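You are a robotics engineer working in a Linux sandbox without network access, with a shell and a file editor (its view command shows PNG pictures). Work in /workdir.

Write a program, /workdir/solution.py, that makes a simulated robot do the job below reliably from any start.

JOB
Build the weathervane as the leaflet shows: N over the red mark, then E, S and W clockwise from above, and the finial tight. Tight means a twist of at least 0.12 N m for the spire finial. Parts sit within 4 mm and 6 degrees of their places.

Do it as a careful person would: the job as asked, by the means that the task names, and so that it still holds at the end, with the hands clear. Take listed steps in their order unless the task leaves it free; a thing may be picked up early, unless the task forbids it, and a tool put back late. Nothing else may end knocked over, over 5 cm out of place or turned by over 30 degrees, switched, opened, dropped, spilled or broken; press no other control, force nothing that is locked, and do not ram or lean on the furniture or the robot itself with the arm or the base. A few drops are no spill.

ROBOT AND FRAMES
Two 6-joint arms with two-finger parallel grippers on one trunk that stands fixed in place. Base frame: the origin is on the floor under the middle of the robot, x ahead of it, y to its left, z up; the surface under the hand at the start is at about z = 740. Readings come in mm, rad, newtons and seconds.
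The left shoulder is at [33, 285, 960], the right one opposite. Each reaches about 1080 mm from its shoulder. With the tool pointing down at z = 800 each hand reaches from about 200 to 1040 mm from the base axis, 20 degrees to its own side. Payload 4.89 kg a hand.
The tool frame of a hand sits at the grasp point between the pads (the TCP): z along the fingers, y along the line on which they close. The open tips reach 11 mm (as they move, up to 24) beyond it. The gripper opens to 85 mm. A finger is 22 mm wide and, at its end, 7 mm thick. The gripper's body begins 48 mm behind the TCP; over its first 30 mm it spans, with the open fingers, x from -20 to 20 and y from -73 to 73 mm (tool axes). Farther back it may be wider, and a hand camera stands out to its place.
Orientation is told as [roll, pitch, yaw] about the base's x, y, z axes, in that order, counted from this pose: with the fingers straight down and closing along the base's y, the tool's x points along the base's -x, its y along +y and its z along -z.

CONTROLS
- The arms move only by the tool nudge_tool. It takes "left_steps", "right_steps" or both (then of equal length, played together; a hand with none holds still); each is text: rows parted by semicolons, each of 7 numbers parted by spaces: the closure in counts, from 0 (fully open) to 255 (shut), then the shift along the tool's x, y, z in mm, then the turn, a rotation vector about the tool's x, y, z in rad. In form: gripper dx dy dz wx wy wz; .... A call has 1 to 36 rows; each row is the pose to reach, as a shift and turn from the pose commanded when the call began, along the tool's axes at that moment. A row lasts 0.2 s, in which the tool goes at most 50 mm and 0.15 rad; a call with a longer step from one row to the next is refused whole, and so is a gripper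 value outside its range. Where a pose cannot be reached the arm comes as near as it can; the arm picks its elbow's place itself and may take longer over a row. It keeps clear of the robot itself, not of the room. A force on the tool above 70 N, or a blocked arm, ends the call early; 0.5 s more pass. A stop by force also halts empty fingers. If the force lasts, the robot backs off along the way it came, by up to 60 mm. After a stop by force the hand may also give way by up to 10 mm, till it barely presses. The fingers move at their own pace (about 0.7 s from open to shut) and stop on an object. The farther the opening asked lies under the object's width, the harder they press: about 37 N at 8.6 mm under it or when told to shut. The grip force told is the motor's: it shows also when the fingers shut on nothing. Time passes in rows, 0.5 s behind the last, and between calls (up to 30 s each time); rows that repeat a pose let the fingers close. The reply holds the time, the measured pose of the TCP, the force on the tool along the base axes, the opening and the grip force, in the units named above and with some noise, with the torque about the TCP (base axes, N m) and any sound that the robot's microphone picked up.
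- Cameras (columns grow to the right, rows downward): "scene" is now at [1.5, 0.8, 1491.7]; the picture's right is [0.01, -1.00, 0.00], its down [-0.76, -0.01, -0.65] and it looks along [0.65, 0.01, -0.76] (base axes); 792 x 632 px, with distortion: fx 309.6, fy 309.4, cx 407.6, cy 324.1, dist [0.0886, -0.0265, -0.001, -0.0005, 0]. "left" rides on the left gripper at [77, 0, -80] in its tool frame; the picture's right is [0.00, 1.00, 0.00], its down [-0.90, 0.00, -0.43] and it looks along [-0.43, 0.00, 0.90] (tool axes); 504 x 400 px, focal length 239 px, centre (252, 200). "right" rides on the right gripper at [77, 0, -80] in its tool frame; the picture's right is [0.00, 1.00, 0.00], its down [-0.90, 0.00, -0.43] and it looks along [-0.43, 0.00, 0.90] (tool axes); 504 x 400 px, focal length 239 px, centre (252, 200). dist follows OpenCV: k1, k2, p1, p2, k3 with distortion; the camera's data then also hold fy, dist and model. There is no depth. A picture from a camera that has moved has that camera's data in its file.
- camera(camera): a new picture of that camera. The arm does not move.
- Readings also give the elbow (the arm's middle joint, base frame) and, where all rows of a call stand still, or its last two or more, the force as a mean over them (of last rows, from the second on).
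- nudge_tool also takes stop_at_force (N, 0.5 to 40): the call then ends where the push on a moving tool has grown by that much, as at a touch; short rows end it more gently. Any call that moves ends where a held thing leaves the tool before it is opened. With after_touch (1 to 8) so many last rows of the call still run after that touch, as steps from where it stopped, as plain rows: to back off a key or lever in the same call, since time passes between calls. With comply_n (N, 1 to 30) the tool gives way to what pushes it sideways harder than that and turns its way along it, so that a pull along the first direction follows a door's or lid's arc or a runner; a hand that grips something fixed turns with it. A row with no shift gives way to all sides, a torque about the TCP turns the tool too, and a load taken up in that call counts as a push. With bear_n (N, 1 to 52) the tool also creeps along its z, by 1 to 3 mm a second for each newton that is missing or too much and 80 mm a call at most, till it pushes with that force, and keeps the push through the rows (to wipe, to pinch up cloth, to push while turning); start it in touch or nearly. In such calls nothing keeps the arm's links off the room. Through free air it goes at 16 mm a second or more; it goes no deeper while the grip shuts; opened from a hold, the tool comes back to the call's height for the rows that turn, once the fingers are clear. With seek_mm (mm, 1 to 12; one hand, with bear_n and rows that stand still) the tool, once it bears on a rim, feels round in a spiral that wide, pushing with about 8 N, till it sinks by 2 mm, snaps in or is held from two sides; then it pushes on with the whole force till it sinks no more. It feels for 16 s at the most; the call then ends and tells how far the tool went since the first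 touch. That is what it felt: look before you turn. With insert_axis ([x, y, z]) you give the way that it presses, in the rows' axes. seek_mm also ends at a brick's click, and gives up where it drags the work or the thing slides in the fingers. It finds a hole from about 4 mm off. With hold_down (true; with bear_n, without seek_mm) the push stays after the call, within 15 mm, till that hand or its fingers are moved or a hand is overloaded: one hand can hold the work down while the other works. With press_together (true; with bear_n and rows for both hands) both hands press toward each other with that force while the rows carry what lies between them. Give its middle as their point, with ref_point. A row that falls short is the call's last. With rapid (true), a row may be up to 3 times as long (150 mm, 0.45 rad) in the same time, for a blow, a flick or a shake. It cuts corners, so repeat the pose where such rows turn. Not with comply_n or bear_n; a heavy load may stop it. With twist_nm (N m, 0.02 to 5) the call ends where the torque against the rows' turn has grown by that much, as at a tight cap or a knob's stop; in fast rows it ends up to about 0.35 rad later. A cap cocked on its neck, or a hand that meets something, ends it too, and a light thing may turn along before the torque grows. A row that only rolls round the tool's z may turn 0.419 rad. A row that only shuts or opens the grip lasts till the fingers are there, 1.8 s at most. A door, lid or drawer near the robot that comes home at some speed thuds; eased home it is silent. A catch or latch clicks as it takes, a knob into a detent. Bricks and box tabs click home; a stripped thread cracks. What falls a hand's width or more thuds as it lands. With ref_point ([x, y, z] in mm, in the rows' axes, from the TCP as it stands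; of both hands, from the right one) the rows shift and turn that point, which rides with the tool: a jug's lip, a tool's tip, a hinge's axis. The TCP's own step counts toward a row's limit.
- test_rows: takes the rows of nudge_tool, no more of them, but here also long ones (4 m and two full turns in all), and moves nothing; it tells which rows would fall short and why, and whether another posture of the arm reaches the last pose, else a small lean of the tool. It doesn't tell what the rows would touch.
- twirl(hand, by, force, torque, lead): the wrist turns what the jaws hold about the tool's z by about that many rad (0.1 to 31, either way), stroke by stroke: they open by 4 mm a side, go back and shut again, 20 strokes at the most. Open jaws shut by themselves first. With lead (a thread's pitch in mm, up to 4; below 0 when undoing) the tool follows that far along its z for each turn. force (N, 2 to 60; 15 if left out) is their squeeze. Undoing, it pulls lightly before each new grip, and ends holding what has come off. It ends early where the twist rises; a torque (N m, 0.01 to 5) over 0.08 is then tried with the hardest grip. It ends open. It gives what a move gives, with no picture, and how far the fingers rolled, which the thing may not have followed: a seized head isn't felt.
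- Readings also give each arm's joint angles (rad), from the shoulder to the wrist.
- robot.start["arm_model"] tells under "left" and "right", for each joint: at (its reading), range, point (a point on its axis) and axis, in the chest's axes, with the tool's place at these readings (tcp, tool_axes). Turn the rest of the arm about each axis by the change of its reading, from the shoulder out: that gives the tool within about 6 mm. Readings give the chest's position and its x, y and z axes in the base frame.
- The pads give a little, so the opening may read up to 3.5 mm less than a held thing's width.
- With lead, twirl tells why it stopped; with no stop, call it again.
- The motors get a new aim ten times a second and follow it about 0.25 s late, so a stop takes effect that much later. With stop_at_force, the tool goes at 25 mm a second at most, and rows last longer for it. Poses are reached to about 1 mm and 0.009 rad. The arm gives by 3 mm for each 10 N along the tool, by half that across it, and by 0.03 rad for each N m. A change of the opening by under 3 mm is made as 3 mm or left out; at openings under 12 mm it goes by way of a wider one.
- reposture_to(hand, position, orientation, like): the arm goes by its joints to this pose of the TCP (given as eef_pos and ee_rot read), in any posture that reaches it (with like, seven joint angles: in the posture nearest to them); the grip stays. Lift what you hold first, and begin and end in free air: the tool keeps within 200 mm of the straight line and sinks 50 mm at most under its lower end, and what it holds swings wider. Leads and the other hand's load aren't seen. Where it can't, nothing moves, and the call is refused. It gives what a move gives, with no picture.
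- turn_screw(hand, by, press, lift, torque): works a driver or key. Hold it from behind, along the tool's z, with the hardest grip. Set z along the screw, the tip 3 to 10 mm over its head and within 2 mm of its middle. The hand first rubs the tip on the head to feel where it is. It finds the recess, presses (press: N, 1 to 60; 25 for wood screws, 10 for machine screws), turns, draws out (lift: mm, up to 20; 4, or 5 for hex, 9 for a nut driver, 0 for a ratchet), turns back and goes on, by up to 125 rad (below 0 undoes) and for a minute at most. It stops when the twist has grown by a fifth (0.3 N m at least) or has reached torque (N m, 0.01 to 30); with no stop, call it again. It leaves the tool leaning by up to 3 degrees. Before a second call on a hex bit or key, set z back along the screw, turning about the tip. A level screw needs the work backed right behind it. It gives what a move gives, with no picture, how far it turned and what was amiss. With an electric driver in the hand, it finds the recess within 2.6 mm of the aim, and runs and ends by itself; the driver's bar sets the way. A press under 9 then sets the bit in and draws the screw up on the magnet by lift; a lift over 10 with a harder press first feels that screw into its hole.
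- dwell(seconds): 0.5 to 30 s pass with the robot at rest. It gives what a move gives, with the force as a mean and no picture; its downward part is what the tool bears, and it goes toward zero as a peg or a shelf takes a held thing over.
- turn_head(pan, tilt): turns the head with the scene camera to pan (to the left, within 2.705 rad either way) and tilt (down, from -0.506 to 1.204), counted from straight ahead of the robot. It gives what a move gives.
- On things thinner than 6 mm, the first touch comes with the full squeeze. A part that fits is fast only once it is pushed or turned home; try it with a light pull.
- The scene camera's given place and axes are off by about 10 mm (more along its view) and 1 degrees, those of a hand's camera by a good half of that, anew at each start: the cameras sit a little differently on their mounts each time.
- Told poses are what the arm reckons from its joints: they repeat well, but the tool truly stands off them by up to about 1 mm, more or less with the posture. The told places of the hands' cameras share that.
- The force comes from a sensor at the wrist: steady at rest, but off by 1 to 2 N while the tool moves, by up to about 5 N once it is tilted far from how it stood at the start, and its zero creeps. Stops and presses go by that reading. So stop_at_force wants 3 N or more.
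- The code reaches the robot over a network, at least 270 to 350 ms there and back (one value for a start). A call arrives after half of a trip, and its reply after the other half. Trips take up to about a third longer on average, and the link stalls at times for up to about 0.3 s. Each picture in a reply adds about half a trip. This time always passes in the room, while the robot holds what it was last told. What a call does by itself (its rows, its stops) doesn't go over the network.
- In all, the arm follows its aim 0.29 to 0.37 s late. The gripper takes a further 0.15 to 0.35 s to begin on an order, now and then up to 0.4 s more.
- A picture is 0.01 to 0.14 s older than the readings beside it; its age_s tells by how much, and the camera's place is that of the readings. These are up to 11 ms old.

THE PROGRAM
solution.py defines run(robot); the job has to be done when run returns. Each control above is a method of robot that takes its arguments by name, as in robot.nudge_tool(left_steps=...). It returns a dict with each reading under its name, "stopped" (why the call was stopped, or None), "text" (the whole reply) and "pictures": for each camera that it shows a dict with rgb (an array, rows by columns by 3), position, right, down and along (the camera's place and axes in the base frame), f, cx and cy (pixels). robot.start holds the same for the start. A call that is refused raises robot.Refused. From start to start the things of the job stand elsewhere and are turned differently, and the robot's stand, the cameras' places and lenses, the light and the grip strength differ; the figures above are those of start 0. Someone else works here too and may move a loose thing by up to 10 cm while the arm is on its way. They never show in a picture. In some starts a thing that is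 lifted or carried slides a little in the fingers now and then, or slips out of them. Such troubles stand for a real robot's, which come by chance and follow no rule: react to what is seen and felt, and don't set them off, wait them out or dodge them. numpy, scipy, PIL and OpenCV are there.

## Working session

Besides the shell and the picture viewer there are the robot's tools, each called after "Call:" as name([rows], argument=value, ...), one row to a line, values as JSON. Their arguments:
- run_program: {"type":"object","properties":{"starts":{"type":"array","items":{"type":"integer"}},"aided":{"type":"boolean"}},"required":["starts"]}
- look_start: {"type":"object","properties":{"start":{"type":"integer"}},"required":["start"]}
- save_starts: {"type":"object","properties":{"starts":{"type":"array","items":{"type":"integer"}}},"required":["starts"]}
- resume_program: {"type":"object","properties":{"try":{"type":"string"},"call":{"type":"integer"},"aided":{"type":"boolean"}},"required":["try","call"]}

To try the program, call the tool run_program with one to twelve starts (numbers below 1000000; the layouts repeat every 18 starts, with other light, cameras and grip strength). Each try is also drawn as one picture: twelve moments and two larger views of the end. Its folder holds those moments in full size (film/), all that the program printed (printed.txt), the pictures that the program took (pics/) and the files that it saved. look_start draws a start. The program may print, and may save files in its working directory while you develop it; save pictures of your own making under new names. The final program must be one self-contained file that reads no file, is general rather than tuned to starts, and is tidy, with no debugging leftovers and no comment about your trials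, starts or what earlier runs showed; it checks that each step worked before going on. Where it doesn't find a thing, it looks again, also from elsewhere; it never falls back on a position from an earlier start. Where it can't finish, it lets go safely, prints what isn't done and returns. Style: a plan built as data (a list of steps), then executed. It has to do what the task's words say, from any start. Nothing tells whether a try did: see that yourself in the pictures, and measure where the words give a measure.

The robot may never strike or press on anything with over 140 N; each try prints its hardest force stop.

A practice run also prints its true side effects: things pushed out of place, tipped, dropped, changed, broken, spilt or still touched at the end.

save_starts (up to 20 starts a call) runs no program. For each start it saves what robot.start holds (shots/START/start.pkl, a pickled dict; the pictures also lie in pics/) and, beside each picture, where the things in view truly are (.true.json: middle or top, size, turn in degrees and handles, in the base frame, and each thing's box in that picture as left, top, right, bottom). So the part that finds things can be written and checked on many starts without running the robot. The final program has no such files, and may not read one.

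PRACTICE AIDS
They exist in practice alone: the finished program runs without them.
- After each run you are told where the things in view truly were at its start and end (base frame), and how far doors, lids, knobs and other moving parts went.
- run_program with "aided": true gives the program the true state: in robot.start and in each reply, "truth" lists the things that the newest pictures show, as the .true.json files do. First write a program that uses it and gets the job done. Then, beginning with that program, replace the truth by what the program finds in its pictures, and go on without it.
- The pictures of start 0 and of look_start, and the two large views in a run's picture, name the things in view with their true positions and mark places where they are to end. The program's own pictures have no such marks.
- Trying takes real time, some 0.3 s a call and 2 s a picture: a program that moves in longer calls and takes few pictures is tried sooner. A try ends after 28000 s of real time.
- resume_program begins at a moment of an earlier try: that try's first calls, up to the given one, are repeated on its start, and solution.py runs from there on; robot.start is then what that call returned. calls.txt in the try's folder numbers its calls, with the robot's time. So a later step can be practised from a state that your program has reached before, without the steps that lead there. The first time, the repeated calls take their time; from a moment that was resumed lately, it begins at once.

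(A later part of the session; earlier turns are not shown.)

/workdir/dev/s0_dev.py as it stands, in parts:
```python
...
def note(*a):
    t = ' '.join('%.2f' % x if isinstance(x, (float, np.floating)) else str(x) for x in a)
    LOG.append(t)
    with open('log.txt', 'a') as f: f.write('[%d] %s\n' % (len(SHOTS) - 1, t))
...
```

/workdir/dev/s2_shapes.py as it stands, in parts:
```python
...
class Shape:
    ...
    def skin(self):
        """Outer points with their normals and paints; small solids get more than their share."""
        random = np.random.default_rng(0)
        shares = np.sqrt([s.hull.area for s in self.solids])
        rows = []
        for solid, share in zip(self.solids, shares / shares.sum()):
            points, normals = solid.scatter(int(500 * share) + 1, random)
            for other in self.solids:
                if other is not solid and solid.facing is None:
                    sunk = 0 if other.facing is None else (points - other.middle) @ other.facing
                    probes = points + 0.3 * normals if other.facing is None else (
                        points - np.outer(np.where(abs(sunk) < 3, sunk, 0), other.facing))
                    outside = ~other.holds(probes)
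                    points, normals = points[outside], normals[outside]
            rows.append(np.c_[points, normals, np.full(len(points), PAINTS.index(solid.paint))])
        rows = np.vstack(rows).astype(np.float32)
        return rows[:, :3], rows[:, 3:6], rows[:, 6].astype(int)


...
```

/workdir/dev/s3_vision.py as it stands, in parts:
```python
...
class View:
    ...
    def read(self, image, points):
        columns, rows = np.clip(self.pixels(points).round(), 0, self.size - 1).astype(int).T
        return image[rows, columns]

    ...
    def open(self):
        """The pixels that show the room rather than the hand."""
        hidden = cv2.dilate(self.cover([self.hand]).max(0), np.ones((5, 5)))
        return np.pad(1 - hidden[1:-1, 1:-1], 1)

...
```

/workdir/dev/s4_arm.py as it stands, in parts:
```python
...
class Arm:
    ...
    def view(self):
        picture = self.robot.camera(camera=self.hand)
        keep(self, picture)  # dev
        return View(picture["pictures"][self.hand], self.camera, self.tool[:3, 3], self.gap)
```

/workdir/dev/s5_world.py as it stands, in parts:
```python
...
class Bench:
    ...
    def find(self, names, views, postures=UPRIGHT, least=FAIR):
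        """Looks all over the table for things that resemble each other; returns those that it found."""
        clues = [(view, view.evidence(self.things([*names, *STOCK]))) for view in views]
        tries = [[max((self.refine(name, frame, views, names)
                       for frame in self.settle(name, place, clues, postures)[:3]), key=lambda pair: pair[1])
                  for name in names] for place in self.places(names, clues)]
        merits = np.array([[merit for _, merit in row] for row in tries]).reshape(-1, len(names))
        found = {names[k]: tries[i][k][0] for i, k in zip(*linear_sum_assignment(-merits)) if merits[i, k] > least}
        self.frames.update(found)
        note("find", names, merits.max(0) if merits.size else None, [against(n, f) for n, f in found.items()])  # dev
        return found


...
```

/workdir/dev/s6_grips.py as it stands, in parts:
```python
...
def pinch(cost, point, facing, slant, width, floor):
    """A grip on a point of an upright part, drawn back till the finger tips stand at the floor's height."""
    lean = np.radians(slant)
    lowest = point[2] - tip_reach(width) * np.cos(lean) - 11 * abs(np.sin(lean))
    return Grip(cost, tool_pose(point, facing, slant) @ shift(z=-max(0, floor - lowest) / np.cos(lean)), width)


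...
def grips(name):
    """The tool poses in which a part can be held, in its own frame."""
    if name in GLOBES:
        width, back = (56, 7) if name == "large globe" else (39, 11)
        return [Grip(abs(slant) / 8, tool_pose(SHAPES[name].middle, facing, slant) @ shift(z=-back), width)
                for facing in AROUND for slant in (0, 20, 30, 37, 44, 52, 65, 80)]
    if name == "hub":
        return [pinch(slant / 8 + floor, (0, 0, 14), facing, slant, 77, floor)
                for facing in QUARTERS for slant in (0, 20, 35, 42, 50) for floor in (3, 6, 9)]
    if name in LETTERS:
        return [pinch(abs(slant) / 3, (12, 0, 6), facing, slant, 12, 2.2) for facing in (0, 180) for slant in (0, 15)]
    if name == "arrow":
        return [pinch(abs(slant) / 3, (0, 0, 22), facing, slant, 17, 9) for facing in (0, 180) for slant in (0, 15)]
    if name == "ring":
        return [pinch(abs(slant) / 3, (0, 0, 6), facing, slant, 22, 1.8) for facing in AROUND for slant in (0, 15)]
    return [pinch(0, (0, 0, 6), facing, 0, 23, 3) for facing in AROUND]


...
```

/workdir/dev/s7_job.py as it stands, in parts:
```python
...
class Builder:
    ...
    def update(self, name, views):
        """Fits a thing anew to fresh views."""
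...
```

```bash
cd /workdir/dev && cat s7_job.py build.py res.py
```

```text
# ---------------------------------------------------------------- the job

Step = namedtuple("Step", "part on place turns entry")
Move = namedtuple("Move", "cost arm grip turn")

PLAN = [
    Step("large globe", "foot", shift(z=50), AROUND, MAST_TOP - 50),
    Step("hub", "foot", shift(z=102), QUARTERS, MAST_TOP - 102),
    *[Step(letter, "foot", turn("z", bearing) @ shift(SOCKET_OUT, 0, 102 + SOCKET_TOP), [0], 20)
      for letter, bearing in zip(LETTERS, (0, -90, 180, 90))],
    Step("small globe", "foot", shift(z=128), AROUND, MAST_TOP - 128),
    Step("ring", "foot", shift(z=164), AROUND, MAST_TOP - 164),
    Step("arrow", "foot", shift(z=176), [0], MAST_TOP - 176),
    Step("finial", "foot", shift(z=210.4), AROUND, MAST_TOP - 210.4),
]
KINDS = [["arrow"], list(LETTERS), ["hub"], ["large globe"], ["small globe"], ["finial"], ["ring"]]


class Builder:
    def __init__(self, robot):
        self.arms = [Arm(robot, hand) for hand in SIDE]
        self.bench = Bench()
        self.floor = 1030.0
        self.mounted = []
        DEV["builder"] = self  # dev

    # ------------------------------------------------------------ getting about

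    def other(self, arm):
        return self.arms[arm is self.arms[0]]

    def obstacles(self, arm, but=()):
        return Obstacles(self.bench.things(but), self.bench.table, self.floor, self.other(arm).balls)

    def travel(self, arm, goals, margin=0):
        """Goes to the first of the goals to which there is a clear way; tells whether there was one."""
        obstacles = self.obstacles(arm)
        free = (goal for goal in goals if obstacles.clearances(arm.hand, goal, arm.gap, arm.load).min() > margin)
        for goal in islice(free, 4):
            poses = obstacles.way(arm.hand, arm.aim, goal, arm.gap, arm.load)
            if poses:
                stopped = arm.play(poses)
                if stopped:
                    raise Trouble(f"the {arm.hand} arm was stopped on its way: {stopped}")
                return True
        note("no way", arm.hand, goals[0][:3, 3])  # dev
        return False

    def park(self, arm):
        side = SIDE[arm.hand]
        if side * arm.aim[1, 3] < 270 or arm.aim[2, 3] < 1170:
            self.travel(arm, [tool_pose((450, side * y, 1180)) for y in range(460, 270, -20)], 10)

    def look(self, arm, target, distance, facing, slant):
        """A list with a view of the target as nearly from there as the arm can take it; else an empty one."""
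        options = sorted(product(range(-180, 180, 20), (1, 0.5, 0), (1, 1.3, 1.7, 2.4)),
                         key=lambda o: abs(o[0]) / 20 + (1 - o[1]) * slant / 10 + (o[2] - 1) * 5)
        goals = [view_pose(target, distance * far, facing + aside, slant * share) for aside, share, far in options]
        return [arm.view()] if self.travel(arm, goals, 15) else []

    # ------------------------------------------------------------ looking round

    def overview(self):
        """Views of the whole table from above."""
        views = []
        for arm in self.arms:
            self.park(self.other(arm))
            for x, y in ((520, 330), (800, 300), (680, 60)):
                goals = [tool_pose((x - back, SIDE[arm.hand] * (y - back), 1090), 0, -10) for back in (0, 40, 80)]
                if self.travel(arm, goals):
                    views.append(arm.view())
        return views

    def calibrate(self, arm, views):
        """Learns how the arm's camera sits, from views of the foot on several sides; returns those views."""
        self.park(self.other(arm))
        side, foot = SIDE[arm.hand], self.bench.frames["foot"]
        close = []
        for height, *how in ((50, 290, 0, 0), (50, 290, 85 * side, 0), (90, 220, 35 * side, 35),
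                             (90, 220, -50 * side, 35), (160, 170, -50 * side, 45), (50, 290, -85 * side, 0)):
            close += self.look(arm, carried(foot, (0, 0, height)), *how)
        own = close + [view for view in views if view.camera is arm.camera]
        foot, matched = fit(Thing(SHAPES["foot"], foot), own, [], (15, 15, 0.5, 0.01, 0.01, 5),
                            reaches=(16, 12, 8, 6, 4, 3, 2, 2), camera=arm.camera)
        note("calibrate", arm.hand, len(close), matched, unscrew(arm.camera.correction) * [1, 1, 1, 57, 57, 57], against("foot", foot))  # dev
        if matched < 0.5:
            raise Trouble(f"the {arm.hand} camera's pictures of the foot do not agree")
        self.bench.frames["foot"] = foot
        return close

    def survey(self):
        """Finds the table's edges and everything on it."""
        views = self.overview()
        for arm in self.arms:
            arm.camera.balance([view for view in views if view.camera is arm.camera])
        self.bench.find_edges(views)
        note("table", self.bench.table.ravel())  # dev
        for name in ("foot", "leaflet"):
            if not self.bench.find([name], views, least=0.05):
                raise Trouble(f"the {name} was not found")
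        self.floor = 830.0
        for arm in self.arms[::-1]:
            views += self.calibrate(arm, views)
        for names in [[name] for name in FLAT[1:]] + KINDS:
            self.bench.find(names, views[:6] + views[6::3])
        self.floor = TABLE

    # ------------------------------------------------------------ taking a part

    def seat(self, step, yaw):
        return self.bench.frames[step.on] @ step.place @ turn("z", yaw)

    def choose(self, step):
        """The arm, grip and turn with which the part is best taken and put in its place."""
        part, best = self.bench.frames[step.part], Move(np.inf, None, None, None)
        for arm in self.arms:
            away = np.array([[0, 0, 0, 0]])
            obstacles = Obstacles(self.bench.things([step.part]), self.bench.table, TABLE, away)
            known = {}

            def putting(grip, yaw):
                tool = self.seat(step, yaw) @ grip.tool
                key = (tool.round(2) + 0).tobytes()
                if key not in known:
                    path = [tool, tool @ shift(z=-25), tool @ shift(z=-50)]
                    path += [shift(z=z) @ tool for z in np.linspace(step.entry + 15, 0, 8, endpoint=False)]
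                    known[key] = (awkwardness(arm.hand, tool)
                                  + obstacles.tightness(arm.hand, path, opening(grip.width) - 4))
                return known[key]

            for grip in sorted(grips(step.part), key=lambda g: g.cost + awkwardness(arm.hand, part @ g.tool)):
                tool = part @ grip.tool
                cost = grip.cost + awkwardness(arm.hand, tool)
                if cost >= best.cost:
                    break
                yaw = min(step.turns, key=lambda y: putting(grip, y))
                cost += putting(grip, yaw)
                if cost < best.cost:
                    path = [tool @ shift(z=-z) for z in (0, 15, 30, 55)] + [shift(z=z) @ tool for z in (20, 45)]
                    cost += obstacles.tightness(arm.hand, path, opening(grip.width))
                    cost += obstacles.tightness(arm.hand, [tool], grip.width) / 2
                    best = min(best, Move(cost, arm, grip, yaw), key=lambda move: move.cost)
        return best

    def update(self, name, views):
        """Fits a thing anew to fresh views."""
        frame, merit = self.bench.refine(name, self.bench.frames[name], views)
        note("update", merit, np.array(difference(frame, self.bench.frames[name])), against(name, frame))  # dev
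        if merit < FAIR:
            raise Trouble(f"the {name} is not where it was")
        floors = [level for level in (TABLE, TABLE + 18) if abs(frame[2, 3] - level) < 2]
        if floors and angle_between(frame[:3, 2], UP) < (7 if name in GLOBES else 3):
            middle = SHAPES[name].middle
            frame = pointed(frame @ shift(*middle), UP) @ shift(*-middle)
            frame[2, 3] = floors[0]
        self.bench.frames[name] = frame

    def take(self, step):
        name = step.part
        frame = self.bench.frames[name]
        arm = self.choose(step).arm or self.arms[int(frame[1, 3] < 0)]
        self.park(self.other(arm))
        arm.set_gap(FULL_GAP)
        target = carried(frame, (35, 0, 15) if name in LETTERS else SHAPES[name].middle)
        across = wrapped(heading(frame[:3, 1]), 180) if name in (*LETTERS, "arrow") else -45 * SIDE[arm.hand]
        views = self.look(arm, target, 160, across, 30)
        views += self.look(arm, target, 160, across - 90 * np.sign(across), 0)
        self.update(name, views)
        if name in LETTERS:
            letter, frames = read_letter(self.bench.frames[name], views), self.bench.frames
            if letter and letter != name:
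                frames[name], frames[letter] = frames[letter], frames[name]
                return self.take(step)
        move = self.choose(step)
        if move.arm is None:
            raise Trouble(f"there is no grip for the {name}")
        arm, grip = move.arm, move.grip
        note("move", name, arm.hand, move.cost, grip.cost, "slant %.0f" % angle_between(-grip.tool[:3, 2], UP), move.turn)  # dev
        self.park(self.other(arm))
        arm.set_gap(opening(grip.width))
        if not self.travel(arm, [self.bench.frames[name] @ grip.tool @ shift(z=-55)]):
            raise Trouble(f"there is no way to the {name}")
        self.update(name, views + [arm.view()])
        frame = self.bench.frames[name]
        if arm.line(frame @ grip.tool, stop_at_force=8):
            raise Trouble(f"the fingers met something on their way to the {name}")
        held = inverse(arm.tool) @ frame
        arm.set_gap(0)
        note("gap", arm.gap, unscrew(inverse(arm.aim) @ arm.tool) * [1, 1, 1, 57, 57, 57], arm.force)  # dev
        if abs(arm.gap - grip.width) > 3:
            raise Trouble(f"the fingers did not close on the {name} as they should")
        arm.load = Thing(SHAPES[name], held)
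        del self.bench.frames[name]
        if arm.line(shift(z=45) @ arm.aim, 15):
            raise Trouble(f"the {name} did not come up")
        self.measure_load(arm, arm.view())
        return move

    def measure_load(self, arm, view):
        shape, held = arm.load
        pivot = view.tool @ shift(*carried(held, shape.middle))
        frame, matched = fit(Thing(shape, view.tool @ held), [view], self.bench.things(), (1, 0.3, 1, 0.3, 2, 0.3), pivot)
        note("load", matched, support(Thing(shape, frame), [view], self.bench.things()), unscrew(inverse(pivot) @ frame @ inverse(held) @ inverse(view.tool) @ pivot) * [1, 1, 1, 57, 57, 57])  # dev
        arm.load = Thing(shape, inverse(view.tool) @ frame)

    # ------------------------------------------------------------ putting it on

    def put(self, step, move):
        arm, name = move.arm, step.part

        def above(height):
            return shift(z=height) @ self.seat(step, move.turn) @ inverse(arm.load.frame)

        if not self.travel(arm, [above(step.entry + 15)]):
            raise Trouble(f"there is no way to the place of the {name}")
        view = arm.view()
        self.measure_load(arm, view)
        foot = self.bench.frames["foot"]
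        others = self.bench.things(["foot"]) + [Thing(arm.load.shape, view.tool @ arm.load.frame)]
        frame, matched = fit(Thing(SHAPES["foot"], foot), [view], others, (1, 1, 0.1, 0.01, 0.01, 0.3))
        note("foot", matched, (frame - foot)[:3, 3], against("foot", frame))  # dev
        self.bench.frames["foot"] = frame
        arm.line(above(step.entry + 4))
        free = arm.rest()
        offset = np.zeros(3)
        for _ in range(6):
            stopped = arm.line(shift(*offset) @ above(-3), 10, stop_at_force=5)
            push = arm.rest() - free
            short = (arm.tool - above(0))[:3, 3]
            note("lower", stopped, push, short, np.array(arm.readings[arm.hand + "_ft_torque"]) * 100)  # dev
            if short[2] < 1.5 or name == "finial":
                break
            offset[:2] = short[:2] + 0.15 * push[:2]
            arm.line(shift(*offset) @ above(short[2] + 0.5))
        else:
            raise Trouble(f"the {name} does not go down")
        if name == "finial":
            for _ in range(4):
                arm.readings = arm.robot.twirl(hand=arm.hand, by=15, torque=0.2, lead=1.5)
                note("twirl", arm.readings["text"])  # dev
                if arm.readings["stopped"]:
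                    break
            arm.aim = arm.tool
        arm.set_gap(opening(move.grip.width) - 4)
        arm.load = None
        self.bench.frames[name] = self.seat(step, move.turn)
        arm.line(arm.aim @ shift(z=-50))
        self.update(name, [arm.view()])
        self.mounted.append(name)


def run(robot):
    builder = Builder(robot)
    try:
        builder.survey()
        for step in PLAN:
            builder.put(step, builder.take(step))
        for arm in builder.arms:
            builder.park(arm)
    except Trouble as trouble:
        print("Not done:", trouble)
import sys,glob,re
final='final' in sys.argv
fs=sorted(glob.glob('/workdir/dev/s[1-9]_*.py'))
parts=[open(f).read().strip('\n') for f in fs]
if not final: parts.insert(1,open('/workdir/dev/s0_dev.py').read())
s='\n\n\n'.join(parts)+'\n'
if final: s=''.join(l for l in s.splitlines(True) if not l.rstrip().endswith('# dev'))
for a in sys.argv[1:]:
    if a.endswith('.py'): s+='\n\n'+open(a).read()
open('/workdir/solution.py','w').write(s); compile(s,'solution.py','exec'); print(len(s.splitlines()),'lines')
"""python res.py RUN CALL [extra.py]: builds solution.py so that it resumes after a camera call of that run"""
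import sys,glob,pickle,base64,subprocess
r=glob.glob(f'/workdir/runs/{sys.argv[1]}*')[0]; call=int(sys.argv[2]); S=[]; f=open(r+'/shots.pkl','rb')
try:
    while 1: S.append(pickle.load(f))
except EOFError: pass
n=sum(1 for l in open(r+'/calls.txt') if 'camera' in l and int(l.split()[0])<=call)
allc=sum(1 for l in open(r+'/calls.txt') if 'camera' in l); n-=allc-len(S)
last={p['hand']:p for p in S}; p=S[min(n,len(S)-1)] if len(sys.argv)>4 else S[n-1]
st=dict(frames=p['frames'],table=p.get('table',[[250,-660],[1070,656.]]),mounted=p.get('mounted',[]),cams={h:(last[h]['correction'],last[h]['tone']) for h in last},load=p['load'],hand=p['hand'])
open('/tmp/state.py','w').write(f'''STATE=pickle.loads(base64.b64decode({base64.b64encode(pickle.dumps(st))!r}))
def restore(self):
    self.bench.frames=dict(STATE['frames']); self.bench.table=np.array(STATE['table']); self.mounted=list(STATE['mounted']); self.floor=TABLE
    for a in self.arms:
        if a.hand in STATE['cams']: a.camera.correction,a.camera.tone=STATE['cams'][a.hand]
        a.closure=255 if a.readings[a.hand+'_grip_force']>5 else int(np.clip(round(255*(1-a.gap/85)),0,255))
Builder.survey=restore
''')
print(r,'shot',n-1,st['mounted']); subprocess.run(['python','/workdir/dev/build.py','/tmp/state.py']+sys.argv[3:4])
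```

```bash
cd /workdir/dev && cat mock.py c2.py
```

```text
"""Kinematic stand-in for the robot: python mock.py LAYOUT"""
import sys,os,json,time
L=int(sys.argv[1]); os.makedirs(f'/tmp/m{L}',exist_ok=True); os.chdir(f'/tmp/m{L}')
for f in ('log.txt','shots.pkl'):
    if os.path.exists(f): os.remove(f)
exec(open('/workdir/solution.py').read())
import glob
TT={}
for f in glob.glob(f'/workdir/shots/{L}/pics/*.true.json'):
    j=json.load(open(f)); TT.update({t['name']:t for t in (j if isinstance(j,list) else j['things'])})
def truepose(n,t):
    if n in FLAT: return shift(*t['centre'][:2],740)@turn('z',t['yaw'])
    P=SHAPES[n].points; c=(P.min(0)+P.max(0))/2
    f=shift(*t['centre'])@turn('z',t['yaw'])
    if n=='hub' and t['tilt']>3:
        b=truepose('globe board',TT['globe board']); loc=carried(inverse(b),t['centre']); d=np.array([np.sign(loc[0]),0,0]) if abs(loc[0])/102>abs(loc[1])/125 else np.array([0,np.sign(loc[1]),0]); a=np.radians(t['tilt'])
        f=pointed(f,UP*np.cos(a)+b[:3,:3]@d*np.sin(a))
    elif n!='arrow': f=f@turn('y',t['tilt'])
    return f@shift(*-c)
def rgb(u,v,l): return np.array([130,125,105])*np.exp([l+u,l,l-v])
COLS=dict(wood=rgb(.13,.17,-.2),copper=rgb(.38,.26,-.55),brass=rgb(.13,.5,-.4),green=rgb(-.52,.05,-.4),red=rgb(1.1,0,-.9),dark=rgb(0,-.08,-1.1),white=rgb(0,-.06,.3),steel=rgb(-.06,-.1,-.45),paper=rgb(0,-.08,.3),hole=rgb(0,0,-2))
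class Refused(Exception): pass
class Mock:
    Refused=Refused
    def __init__(s):
        s.start=pickle.load(open(f'/workdir/shots/{L}/start.pkl','rb')); s.r=dict(s.start); s.calls=0; s.pics=0; s.rows=0
        s.T={h:pose(Rotation.from_euler('xyz',s.r[h+'_ee_rot']).as_matrix(),s.r[h+'_eef_pos'])@turn('y',180) for h in SIDE}; s.gap={h:85. for h in SIDE}; s.held={}
        s.P={n:truepose(n,TT[k]) for n,k in NAMES.items() if k in TT}; s.hook=None
        if len(s.P)<14: print('missing',set(NAMES)-set(s.P))
        c=np.array([t['centre'] for t in TT.values()]); s.left=max(540,c[:,1].max()+130); s.back=max(1040,TT['weathervane leaflet']['centre'][0]+130)
    def reply(s,stopped=None):
        s.calls+=1
        for h in SIDE: s.r.update({h+'_eef_pos':s.T[h][:3,3].copy(),h+'_ee_rot':Rotation.from_matrix((s.T[h]@turn('y',180))[:3,:3]).as_euler('xyz'),h+'_finger_gap':s.gap[h],h+'_wrist_force':[0,0,0],h+'_ft_torque':[0,0,0],h+'_grip_force':37*(h in s.held)})
        return dict(s.r,stopped=stopped,text=str(stopped))
    def dwell(s,**k): return s.reply()
    def twirl(s,hand,**k):
        n=s.held.pop(hand,(None,))[0]; s.gap[hand]=31; s.P['finial'][2,3]=950.4; return dict(s.reply('the twist rose'),text='the twist rose: tight')
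    def nudge_tool(s,left_steps=None,right_steps=None,**k):
        h='left' if left_steps else 'right'; T0=s.T[h]; rows=[np.array(r.split(),float) for r in (left_steps or right_steps).split(';')]; s.rows+=len(rows)
        for r in rows:
            T=T0@screw(r[1:]); d,a=difference(T,s.T[h]); assert d<=50.01 and a<=8.6,(d,a); assert arm_skeleton(h,T),'reach'
            g=85*(1-r[0]/255)
            if h in s.held and g>s.gap[h]: del s.held[h]
            if h not in s.held:
                s.gap[h]=g
                if g<1:
                    for n,f in s.P.items():
                        if n in FLAT: continue
                        q=carried(inverse(T)@f,SHAPES[n].surface); q=q[(abs(q[:,0])<11)&(abs(q[:,1])<45)&(q[:,2]>-15)&(q[:,2]<22)]
                        if len(q): s.held[h]=(n,inverse(T)@f); s.gap[h]=np.ptp(q[:,1])
            s.T[h]=T
            if h in s.held:
                n,f=s.held[h]; s.P[n]=T@f
                st=[p for p in PLAN if p.part==n][0]; seat=s.P['foot']@st.place@shift(z=7*(n=='finial')); d=(s.P[n]-seat)[:3,3]
                if np.hypot(*d[:2])>5: d=np.array([0,0,carried(s.P[n],SHAPES[n].points)[:,2].min()-738])
                if d[2]<0: s.T[h]=shift(z=-d[2])@T; s.P[n]=s.T[h]@f; return s.reply('touch')
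            if s.hook: s.hook(s,h)
        return s.reply()
    def camera(s,camera):
        s.pics+=1; F=s.T[camera]@MOUNT; p=dict(rgb=np.zeros((400,504,3)),position=F[:3,3],right=F[:3,0],down=F[:3,1],along=F[:3,2],f=238.7,cx=252,cy=200)
        c=Camera(); c.correction=screw(np.array([2,-3,5,.005,-.004,.003])); v=View(p,c,s.T[camera][:3,3],s.gap[camera]); px=np.stack(np.meshgrid(np.arange(504),np.arange(400)),2); rays=v.rays(px.reshape(-1,2)).reshape(400,504,3); eye=v.frame[:3,3]
        g=eye+rays*((740-eye[2])/np.minimum(rays[...,2:],-1e-3)); on=(g[...,0]<s.back)&(g[...,0]>s.back-850)&(g[...,1]<s.left)&(g[...,1]>s.left-1300)
        im=np.where(on[...,None],rgb(0,0,0),rgb(-.03,-.1,-.3)); Z=np.full((400,504),np.inf)
        hand=Shape([Solid(c,'dark') for c in box_corners(hand_boxes(s.gap[camera])[[6,7,8,11,12,13]])])
        for sh,f in [(SHAPES[n],f) for n,f in s.P.items()]+[(hand,s.T[camera])]:
            e=carried(inverse(f),eye)
            for so in sh.solids:
                l=carried(inverse(v.frame)@f,so.points)
                if l[:,2].max()<10: continue
                m=np.zeros((400,504),np.uint8); cv2.fillConvexPoly(m,cv2.convexHull(v.project(l).round().astype(np.int32)),1); m=cv2.dilate(m,np.ones((3,3)))>0
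                if not m.any(): continue
                rr=rays[m]@f[:3,:3]; d=so.entry(e,rr); ok=d<Z[m]
                if not ok.any(): continue
                q=e+rr[ok]*d[ok,None]; col=np.tile(COLS[so.paint],(len(q),1))
                if so.paint=='paper': col[(q[:,0]%40<3)|(q[:,2]%40<3)]*=0.5
                i,j=np.nonzero(m); Z[i[ok],j[ok]]=d[ok]; im[i[ok],j[ok]]=col
        p['rgb']=cv2.GaussianBlur(im,(0,0),.7).clip(0,255).astype(np.uint8); cv2.imwrite('%03d.png'%(s.pics-1),p['rgb'][::-1,::-1,::-1])
        tr=[]
        for n,f in s.P.items():
            P=SHAPES[n].points; tr.append(dict(name=NAMES[n],centre=carried(f,(P.min(0)+P.max(0))/2),yaw=heading(f[:3,0]),tilt=angle_between(f[:3,2],UP)))
        return dict(pictures={camera:p},truth=tr)
m=Mock(); t=time.time()
if len(sys.argv)>2: exec(open(sys.argv[2]).read())
run(m); print(L,'calls',m.calls,'rows',m.rows,'pics',m.pics,'%.0fs'%(time.time()-t),'off',[round(float(np.linalg.norm((m.P[p.part]-m.P['foot']@p.place)[:3,3])),1) for p in PLAN])
import pickle,sys,os,time
D_='/workdir/dev/'
exec(''.join(open(D_+f).read() for f in ('s1_geometry.py','s2_shapes.py','s3_vision.py','s4_arm.py')+(('s5_world.py',) if os.path.exists(D_+'s5_world.py') else ())))
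np.set_printoptions(precision=2,suppress=True,linewidth=170)
NAMES={'foot':'weathervane foot','large globe':'large globe','hub':'compass hub','small globe':'small globe','ring':'nylon bearing ring','arrow':'wind arrow','N':'north arm','E':'east arm','S':'south arm','W':'west arm','finial':'spire finial','globe board':'globe board','letter board':'letter board','leaflet':'weathervane leaflet'}
CAL=pickle.load(open('/workdir/dev/cal.pkl','rb'))
def loadall(r,cal=True):
    D=pickle.load(open(r+'/data.pkl','rb')); cams={h:Camera() for h in SIDE}; V=[]
    for p in D:
        v=View(p,cams[p['hand']],p['tool'][:3,3],p['gap']); v.tag=p['tag']; v.side=p['hand']; v.truth=p.get('truth'); v.rgb=p['rgb']; V.append(v)
    for h in cams:
        if cal: cams[h].correction=CAL[r][0][h]
        cams[h].balance([v for v in V if v.side==h and v.tag=='survey'])
    return V,CAL[r][1],cams
def overlay(v,scene,sc=4,crop=None,pad=12,size=None,draw=True,others=()):
    Os=[v.outline(Thing(*t),[x for x in scene if x is not t]+list(others)) for t in scene]; Os=[o for o in Os if o]
    P=np.vstack([o.pixels for o in Os]) if Os else np.array([[252,200.]])
    if crop is None:
        c=(P.min(0)+P.max(0))/2; r=(P.max(0)-P.min(0)).max()/2+pad; crop=np.r_[c-r,c+r]
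    if size: sc=size/(crop[2]-crop[0])
    W,H=int(round((crop[2]-crop[0])*sc)),int(round((crop[3]-crop[1])*sc))
    M=np.array([[-sc,0,crop[2]*sc],[0,-sc,crop[3]*sc]],float)
    im=cv2.warpAffine(v.smooth[:,:,::-1].astype(np.uint8),M,(W,H),flags=cv2.INTER_CUBIC)
    if draw:
      for q in P@M[:,:2].T+M[:,2]: cv2.circle(im,(int(round(q[0])),int(round(q[1]))),0 if sc<3 else 1,(255,255,0),-1)
    return im
def sheet(ims,cols,out='/tmp/a.png'):
    H=max(i.shape[0] for i in ims);W=max(i.shape[1] for i in ims)
    ims=[np.pad(i,((0,H-i.shape[0]),(0,W-i.shape[1]),(0,0))) for i in ims]
    while len(ims)%cols: ims.append(ims[0]*0)
    cv2.imwrite(out,np.vstack([np.hstack(ims[i:i+cols]) for i in range(0,len(ims),cols)]))
COL=np.array([(60,100,150),(0,80,255),(0,255,255),(0,255,0),(255,0,255),(255,0,0),(255,255,255),(255,200,100),(0,110,0)])
def painted(v): return (np.einsum('phw,pc->hwc',v.paints,COL).clip(0,255)*(0.4+0.6*v.open[...,None])).astype(np.uint8)[::-1,::-1]
import glob,json
def shots(r):
    r=glob.glob(f'/workdir/runs/{r}*')[0]; S=[];f=open(r+'/shots.pkl','rb')
    try:
        while 1: S.append(pickle.load(f))
    except EOFError: pass
    ps=[p for p in sorted(glob.glob(r+'/pics/*.png'),key=lambda p:int(os.path.basename(p).split('_')[0])) if not os.path.basename(p).startswith('000_') and 'scene' not in p]
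    ps=ps[len(ps)-len(S):]
    last={p['hand']:p for p in S}; cams={h:Camera() for h in SIDE}
    for h in last: cams[h].correction=last[h]['correction']; cams[h].tone=last[h]['tone']
    class L:
        def __len__(s): return len(S)
        def __getitem__(s,i):
            if isinstance(i,slice): return [s[k] for k in range(*i.indices(len(S)))]
            p=dict(S[i],rgb=cv2.imread(ps[i])[:,:,::-1]); v=View(p,cams[p['hand']],p['tool'][:3,3],p['gap']); v.p=p; v.frames=p['frames']; v.name=os.path.basename(ps[i]); return v
    return L()
def full(v,extra=(),sc=1,crop=(0,0,504,400)): return overlay(v,[(SHAPES[n],f) for n,f in v.frames.items()]+list(extra),sc,crop)
```

```bash
cd /workdir/dev && python - <<'E'
s=open('s6_grips.py').read()
s=s.replace('''        return [pinch(abs(slant) / 3, (12, 0, 6), facing, slant, 12, 2.2) for facing in (0, 180) for slant in (0, 15)]''','''        return [pinch(slant / 3 + 2 + floor / 6, (21, 0, 6), facing, slant, 12, floor)
                for facing in (0, 180) for slant in (0, 10, 15) for floor in (-11, -6)]''')
open('s6_grips.py','w').write(s)
E
python build.py && (timeout 500 python mock.py 5 > /tmp/o5.txt 2>&1 & timeout 500 python mock.py 0 > /tmp/o0.txt 2>&1; wait; tail -n 3 /tmp/o5.txt /tmp/o0.txt; grep -h "move\|no way" /tmp/m5/log.txt /tmp/m0/log.txt)
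```

```text
1295 lines
==> /tmp/o5.txt <==
Not done: the E is not where it was
5 calls 87 rows 532 pics 44 65s off [0.1, 0.3, 0.1, 0.0, 384.7, 308.6, 216.6, 340.5, 391.9, 290.5]

==> /tmp/o0.txt <==
Not done: there is no grip for the S
0 calls 261 rows 2200 pics 160 115s off [0.1, 0.1, 0.0, 0.1, 395.9, 292.1, 260.1, 304.8, 310.4, 251.4]
[19] move large globe left 13.82 5.50 slant 44 345
[25] move hub left 20.77 13.38 slant 35 90
[31] move N right 34.45 1.00 slant 0 0
[39] move E right 41.06 4.33 slant 10 0
[19] move large globe left 12.82 5.50 slant 44 105
[25] move hub left 24.19 14.25 slant 42 90
[31] move N right 17.10 0.17 slant 0 0
[37] move E right 17.76 4.33 slant 10 0
```

View /workdir/start0/pics/000_scene.png

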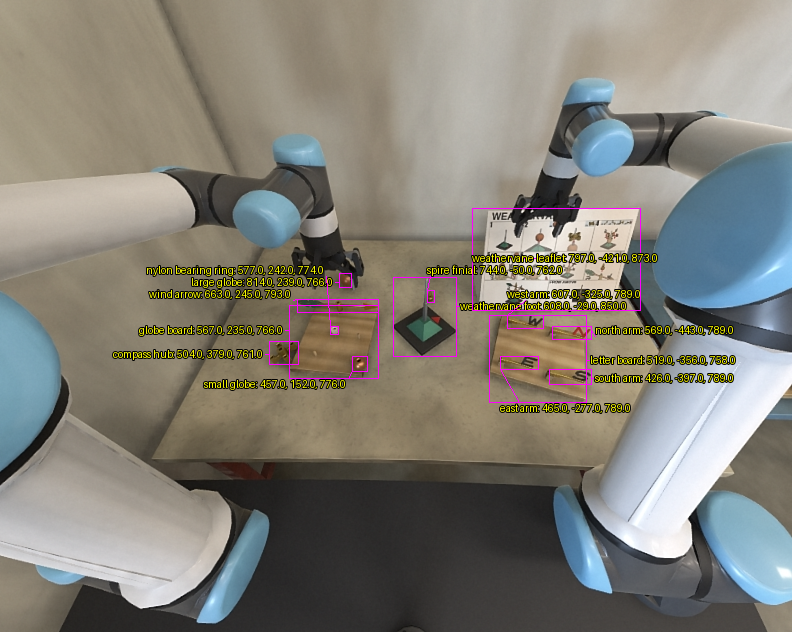

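```bash
cd /workdir/dev && cat /tmp/m5/log.txt | tail -n 25; echo; tail -n 30 /tmp/m0/log.txt; grep -n "stop\|update" /tmp/m0/log.txt | wc -l
```

```text
[29] update 0.75 [0.2 0.4] hub d[-0.  -0.1  0. ] tilt 0/0 yaw 0.1
[31] update 0.81 [0.1 0.4] N d[-0.1  0.   0.3] tilt 2/2 yaw -0.2
[31] letter [91 28 25 38]
[31] move N right 34.45 1.00 slant 0 0
[32] update 0.80 [0.  0.2] N d[-0.   0.   0.2] tilt 2/2 yaw -0.1
[32] gap 12.05 [-0. -0. -0. -0. -0.  0.] [0 0 0]
[33] load 0.86 0.92 [-0.   0.   0.   0.  -0.2  0. ]
[34] load 0.80 0.83 [ 0.  0. -0.  0.  0.  0.]
[34] foot 0.97 [0.1 0.2 0. ] foot d[0.1 0.  0.1] tilt 0/0 yaw -0.0
[34] right stop touch [ 0.   0.  -3.1] [0 0 0]
[34] lower touch [0 0 0] [0.  0.  0.1] [0 0 0]
[35] update 0.74 [0.4 0.9] N d[0.2 0.1 0.2] tilt 1/0 yaw 0.4
[37] update 0.69 [0.9 2.4] E d[  24.  -123.1    0.3] tilt 2/2 yaw 0.1
[37] letter [24 52 69 18]
[39] update 0.86 [0.2 0.5] E d[-0.1 -0.1  0.3] tilt 2/2 yaw -0.1
[39] letter [24 72 54 17]
[39] move E right 41.06 4.33 slant 10 0
[40] update 0.83 [0.1 0.1] E d[-0.  -0.   0.2] tilt 2/2 yaw -0.1
[40] gap 12.04 [ 0.  0. -0. -0.  0. -0.] [0 0 0]
[41] load 0.94 0.98 [-0.1  0.   0.1  0.  -0.1 -0.1]
[42] load 0.94 0.00 [ 0.  -0.  -0.  -0.  -0.1  0.1]
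[42] foot 0.95 [-0.1 -0.1  0. ] foot d[ 0.  -0.1  0.1] tilt 0/0 yaw 0.0
[42] right stop touch [-0.5 -0.  -2.8] [0 0 0]
[42] lower touch [0 0 0] [-0.  -0.  -0.1] [0 0 0]
[43] update 0.00 [0.6 1. ] E d[ 0.4  0.3 -0. ] tilt 1/0 yaw 0.3

[131] update 0.48 [0.2 0.9] S d[181.5  73.4  -0. ] tilt 2/2 yaw 0.2
[131] letter [40 13 16 88]
[133] update 0.36 [0.5 0.4] S d[181.5  73.5   1.4] tilt 1/2 yaw 0.1
[133] letter [41 13 14 86]
[135] update 0.39 [0.7 1. ] S d[181.6  73.6  -0.1] tilt 2/2 yaw -0.3
[135] letter [40 14 16 85]
[137] update 0.38 [0.4 0.6] S d[181.7  73.6   0.8] tilt 1/2 yaw 0.1
[137] letter [42 13 15 87]
[139] update 0.43 [0.3 0.4] S d[181.5  73.4  -0.1] tilt 2/2 yaw -0.1
[139] letter [40 14 16 87]
[141] update 0.36 [0.3 1.1] S d[181.7  73.8   1.3] tilt 1/2 yaw 0.1
[141] letter [40 11 14 83]
[143] update 0.46 [0.3 0.2] S d[181.4  73.6   0.1] tilt 2/2 yaw -0.0
[143] letter [40 15 17 86]
[145] update 0.37 [0.3 1. ] S d[181.7  73.5   0.8] tilt 0/2 yaw -0.0
[145] letter [40 13 14 87]
[147] update 0.48 [0.4 0.9] S d[181.2  73.7   0.2] tilt 2/2 yaw -0.6
[147] letter [40 14 16 85]
[149] update 0.44 [0.3 0.7] S d[181.5  73.5   1.5] tilt 1/2 yaw -0.2
[149] letter [41 12 14 86]
[151] update 0.49 [1.4 0.6] S d[180.4  74.3   1.4] tilt 1/2 yaw -0.7
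[151] letter [41 12 15 88]
[153] update 0.50 [1.1 2.6] S d[180.9  71.7   0.4] tilt 2/2 yaw -0.1
[153] letter [40 13 15 88]
[155] update 0.56 [0.7 0.9] S d[180.8  75.9   1.7] tilt 1/2 yaw -0.4
[155] letter [26  2 13 54]
[157] update 0.55 [0.8 0.5] S d[180.6  71.4   1.2] tilt 2/2 yaw -0.3
[157] letter [37 11 11 76]
[159] update 0.34 [0.9 0.4] S d[181.4  79.    1.7] tilt 0/2 yaw -1.3
[159] letter [11 -9  4 16]
75
```

```bash
cd /workdir/dev && python - <<'E'
s=open('s5_world.py').read()
old=s[s.index("        merits = np.array([[merit for _, merit in row]"):s.index("        self.frames.update(found)")]
new='''        rows = []
        for row in sorted(tries, key=lambda row: -max(merit for _, merit in row)):
            if all(np.linalg.norm((row[0][0] - kept[0][0])[:3, 3]) > 40 for kept in rows):
                rows.append(row)
        merits = np.array([[merit for _, merit in row] for row in rows]).reshape(-1, len(names))
        found = {names[k]: rows[i][k][0] for i, k in zip(*linear_sum_assignment(-merits)) if merits[i, k] > least}
'''
s=s.replace(old,new)
open('s5_world.py','w').write(s)
s=open('s7_job.py').read()
s=s.replace('''        self.update(name, [arm.view()])
        self.mounted.append(name)''','''        try:
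            self.update(name, [arm.view()])
        except Trouble as t:
            note(t)
        self.mounted.append(name)''')
open('s7_job.py','w').write(s)
E
python build.py && (timeout 500 python mock.py 5 > /tmp/o5.txt 2>&1 & timeout 500 python mock.py 0 > /tmp/o0.txt 2>&1; wait; tail -n 3 /tmp/o5.txt /tmp/o0.txt; grep -h "move\|no way" /tmp/m5/log.txt /tmp/m0/log.txt; grep find /tmp/m0/log.txt)
```

```text
1302 lines
==> /tmp/o5.txt <==
5 calls 186 rows 1074 pics 80 77s off [0.1, 0.3, 0.1, 0.0, 0.1, 0.0, 0.1, 0.0, 0.2, 0.1]

==> /tmp/o0.txt <==
  File "<string>", line 1298, in run
  File "<string>", line 1198, in take
KeyError: 'S'
[19] move large globe left 13.82 5.50 slant 44 345
[25] move hub left 20.77 13.38 slant 35 90
[31] move N right 34.45 1.00 slant 0 0
[39] move E right 41.06 4.33 slant 10 0
[45] move S right 43.39 4.33 slant 10 0
[51] move W right 39.34 4.33 slant 10 0
[57] move small globe left 32.20 3.75 slant 30 15
[63] move ring left 18.67 0.00 slant 0 45
[69] move arrow left 15.39 0.00 slant 0 0
[75] move finial right 25.00 0 slant 0 180
[19] move large globe left 12.82 5.50 slant 44 105
[25] move hub left 24.19 14.25 slant 42 90
[31] move N right 17.10 0.17 slant 0 0
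[37] move E right 17.76 4.33 slant 10 0
[5] find ['foot'] [0.6] ['foot d[ 3.5 -1.1  0.8] tilt 0/0 yaw 0.3']
[5] find ['leaflet'] [0.7] ['leaflet d[ 6.4 -2.9  0.1] tilt 0/0 yaw 0.2']
[17] find ['leaflet'] [0.8] ['leaflet d[ 0.3 -0.1  0. ] tilt 0/0 yaw 0.1']
[17] find ['globe board'] [0.9] ['globe board d[-0.   0.1  0.1] tilt 0/0 yaw -0.0']
[17] find ['letter board'] [0.3] []
[17] find ['arrow'] [0.8] ['arrow d[0.  0.  0.1] tilt 0/0 yaw 0.0']
[17] find ['N', 'E', 'S', 'W'] [0.7 0.6 0.6 0.7] ['W d[-0.  -0.   0.1] tilt 2/2 yaw 0.1', 'N d[ 0.  -0.   0.1] tilt 2/2 yaw -0.0', 'E d[-0.1 -0.2 -0.1] tilt 2/2 yaw -0.1']
[17] find ['hub'] [0.8] ['hub d[ 0.  -0.   0.2] tilt 16/16 yaw 0.1']
[17] find ['large globe'] [0.9] ['large globe d[-0.2 -0.1  0.3] tilt 2/0 yaw 0.0']
[17] find ['small globe'] [0.9] ['small globe d[-0.   0.   0.1] tilt 0/0 yaw 0.0']
[17] find ['finial'] [0.9] ['finial d[ 0.  -0.   0.1] tilt 0/0 yaw 0.0']
[17] find ['ring'] [1.] ['ring d[0.1 0.1 0.1] tilt 0/0 yaw 0.0']
```

Call:
run_program(starts=[5], aided=true)

```text
start 5: the program ran to its end; ended at 200 s after 95 calls; force stops 0; side effects: wv hub is still touched; picture: runs/014_start5/film.png
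truly, at the start (base frame, mm): weathervane foot middle [469.0, 27.0, 850.0], turned 13.0 degrees; large globe middle [802.0, 355.0, 766.0], turned 96.0 degrees; compass hub middle [750.0, 62.0, 753.0], turned 136.0 degrees; small globe middle [640.0, 63.0, 758.0], turned -95.0 degrees; nylon bearing ring middle [605.0, 308.0, 774.0], turned -88.0 degrees; wind arrow middle [689.0, 322.0, 793.0], turned -88.0 degrees; north arm middle [636.0, -362.0, 789.0], turned -79.0 degrees; east arm middle [465.0, -267.0, 789.0], turned -79.0 degrees; south arm middle [489.0, -390.0, 789.0], turned -79.0 degrees; west arm middle [613.0, -240.0, 789.0], turned -79.0 degrees; spire finial middle [665.0, -14.0, 762.0], turned 160.0 degrees; letter board middle [550.0, -310.0, 758.0], turned -79.0 degrees; globe board middle [595.0, 300.0, 766.0], turned -88.0 degrees; weathervane leaflet middle [900.0, -260.0, 873.0], turned -102.0 degrees
truly, at the end (base frame, mm): weathervane foot middle [469.0, 27.0, 850.0], turned 13.0 degrees; large globe middle [469.0, 27.0, 816.0], turned -24.0 degrees; compass hub middle [469.0, 27.0, 856.0], turned 103.0 degrees; small globe middle [640.0, 63.0, 758.0], turned -95.0 degrees; wind arrow middle [689.0, 322.0, 793.0], turned -88.0 degrees; north arm middle [636.0, -362.0, 789.0], turned -79.0 degrees; east arm middle [465.0, -267.0, 789.0], turned -79.0 degrees; south arm middle [489.0, -390.0, 789.0], turned -79.0 degrees; west arm middle [613.0, -240.0, 789.0], turned -79.0 degrees; spire finial middle [665.0, -14.0, 762.0], turned 160.0 degrees; globe board middle [595.0, 300.0, 766.0], turned -88.0 degrees; letter board middle [550.0, -310.0, 758.0], turned -79.0 degrees
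Not done: the hub does not go down
```

```bash
cd /workdir && cat runs/014_start5/log.txt; echo; grep -A12 "move hub" runs/011_start5/log.txt
```

```text
[5] table [ 250. -660. 1070.  656.]
[5] find ['foot'] [0.2] ['foot d[-5.7  7.7 -0.3] tilt 0/0 yaw 2.6']
[5] find ['leaflet'] [0.4] ['leaflet d[ 0.  -2.4 -0.6] tilt 0/0 yaw 0.4']
[11] calibrate right 6 0.91 [ 1.3 -1.8 -9.5 -0.4  0.4 -0.1] foot d[ 0.2  1.6 -0.4] tilt 0/0 yaw 0.4
[17] calibrate left 6 0.92 [-2.2  3.   1.1 -0.4 -0.4 -0.7] foot d[ 0.2  0.4 -0.1] tilt 0/0 yaw 0.4
[17] find ['leaflet'] [0.5] ['leaflet d[ 2.2  0.3 -0.3] tilt 0/0 yaw 0.3']
[17] find ['globe board'] [0.8] ['globe board d[ 0.2  0.8 -7. ] tilt 0/0 yaw 0.2']
[17] find ['letter board'] [0.8] ['letter board d[ 0.1  0.5 -0.1] tilt 0/0 yaw 0.0']
[17] find ['arrow'] [0.6] ['arrow d[ 0.4 -0.  -0.5] tilt 2/2 yaw 0.2']
[17] find ['N', 'E', 'S', 'W'] [0.5 0.5 0.5 0.6] ['W d[-0.3  0.8 -0.4] tilt 2/2 yaw 0.3', 'E d[ 0.5  0.3 -0.2] tilt 2/2 yaw 0.6', 'N d[0.5 1.4 0.8] tilt 2/2 yaw 0.0', 'S d[0.7 0.5 0.3] tilt 1/2 yaw 0.5']
[17] find ['hub'] [0.6] ['hub d[0.  0.9 1.3] tilt 0/0 yaw 0.3']
[17] find ['large globe'] [0.8] ['large globe d[0.1 1.  0.1] tilt 2/0 yaw 0.0']
[17] find ['small globe'] [0.8] ['small globe d[0.1 0.7 0.4] tilt 3/0 yaw 0.0']
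[17] find ['finial'] [0.8] ['finial d[0.1 1.  1.1] tilt 1/0 yaw 0.0']
[17] find ['ring'] [0.7] ['ring d[-0.7  0.1  1.2] tilt 4/0 yaw 0.0']
[19] update 0.88 [0.1 1.8] large globe d[-0.1  0.3  0.2] tilt 3/0 yaw 0.0
[19] move large globe left 13.76 5.50 slant 44 0
[20] update 0.88 [1.7 3.4] large globe d[ 0.1  0.2 -0.1] tilt 3/0 yaw 0.0
[20] gap 55.90 [ 0.  -0.2  0.  -0.1  0.1  0. ] [ 0.6 -0.8  0.8]
[21] load 0.78 0.91 [-0.  -0.1 -0.6  0.   0.3 -0. ]
[22] load 0.85 0.91 [ 1.4 -0.   0.1 -0.   0.1 -0. ]
[22] foot 0.83 [0.1 0.4 0. ] foot d[ 0.4  0.8 -0.1] tilt 0/0 yaw 0.4
[22] left stop row 19: the force  [-1.9 -0.6 -2.8] [-0.6 -1.4  1.2]
[22] lower stopped in row 19 (left hand): the force on the tool changed by as much as was asked; the commanded pose now lies on the row's line, as far along as the tool got [ 2.  -6.7  5.2] [-0.9  0.   0.3] [-16. -38.   6.]
[23] update 0.65 [0.7 1.6] large globe d[-0.3  0.5  0.2] tilt 1/0 yaw 0.0
[25] update 0.81 [0.8 1. ] hub d[-0.1  0.2  1. ] tilt 1/0 yaw 0.2
[25] move hub left 20.75 13.38 slant 35 0
[26] update 0.80 [0.9 0.5] hub d[-0.1  0.2  0.9] tilt 1/0 yaw 0.2
[26] gap 77.20 [ 0.1  0.5 -0.1  0.1  0.1 -0.1] [-1.2  1.4 -0.3]
[27] load 0.81 0.78 [-0.   0.6 -1.1 -0.  -0.6  0. ]
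[28] load 0.81 0.75 [ 0.1  0.1 -0.1 -0.  -0.  -0. ]
[28] foot 0.80 [-0.1 -0.  -0. ] foot d[ 0.2  0.8 -0.1] tilt 0/0 yaw 0.4
[28] left stop row 12: the force  [-14.9  -0.1 -21.6] [-1.3  1.7 -2.1]
[28] lower stopped in row 12 (left hand): the force on the tool changed by as much as was asked; the commanded pose now lies on the row's line, as far along as the tool got [-0.3  0.1 -0.1] [ 0.  -0.2 22.9] [-24. -24.   9.]
[28] left stop row 3: the force  [-4.7  0.  -7. ] [-1.4  1.6 -2.1]
[28] lower stopped in row 3 (left hand): the force on the tool changed by as much as was asked; the commanded pose now lies on the row's line, as far along as the tool got [-0.3  0.2  0. ] [ 0.  -0.1  5.8] [-27. -24.   8.]
[28] left stop row 2: the force  [-4.1  0.1 -5.7] [-1.5  1.9 -2. ]
[28] lower stopped in row 2 (left hand): the force on the tool changed by as much as was asked; the commanded pose now lies on the row's line, as far along as the tool got [-0.7  0.3  0. ] [ 0.1 -0.2  4.3] [-25. -25.  10.]
[28] left stop row 2: the force  [-3.9  0.  -5.4] [-1.3  1.7 -0.8]
[28] lower stopped in row 2 (left hand): the force on the tool changed by as much as was asked; the commanded pose now lies on the row's line, as far along as the tool got [-0.2  0.2  1.7] [ 0.1 -0.3  3.6] [-23. -21.   8.]
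[28] left stop row 2: the force  [-3.8  0.  -5. ] [-1.3  1.3 -2.2]
[28] lower stopped in row 2 (left hand): the force on the tool changed by as much as was asked; the commanded pose now lies on the row's line, as far along as the tool got [ 0.  -0.3  0.2] [ 0.2 -0.6  3.5] [-18. -17.   6.]
[28] left stop row 2: the force  [-3.1 -0.2 -5.1] [-1.3  1.6 -0.2]
[28] lower stopped in row 2 (left hand): the force on the tool changed by as much as was asked; the commanded pose now lies on the row's line, as far along as the tool got [-0.4  0.   1.8] [ 0.  -0.4  2.9] [-17. -23.   9.]

[25] move hub left 20.76 13.38 slant 35 90
[26] update 0.78 [1.1 0.4] hub d[-0.4  0.5  1.1] tilt 0/0 yaw 0.2
[26] gap 77.20 [-0.2  0.1 -0.   0.1 -0.1 -0.2] [-0.9  1.  -0.4]
[27] load 0.76 0.79 [-0.1  0.1 -0.8  0.  -0.3 -0. ]
[28] load 0.77 0.77 [ 0.1  0.  -0.   0.  -0.  -0. ]
[28] foot 0.79 [ 0.3  0.2 -0. ] foot d[ 0.2  0.8 -0.2] tilt 0/0 yaw 0.4
[28] left stop , -0.963]
left_elbow: [178.9, 378.0, 1365.8]
right_eef_pos: [450.6, -460.6, 1180.2]
right_ee_rot: [0.002, 0.0, 0.002]
right_wrist_force: [0.3, 0.6, -0.1]
right_ft_torque: [-0.08, 0.05, 0.01]
right_finger_gap: 85.3
```

```bash
cd /workdir/dev && python - <<'E'
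s=open('s7_job.py').read()
s=s.replace("10, stop_at_force=5)","10, stop_at_force=11)").replace('note("lower", stopped, push,','note("lower", push,')
open('s7_job.py','w').write(s)
E
python build.py
```

```text
1302 lines
```

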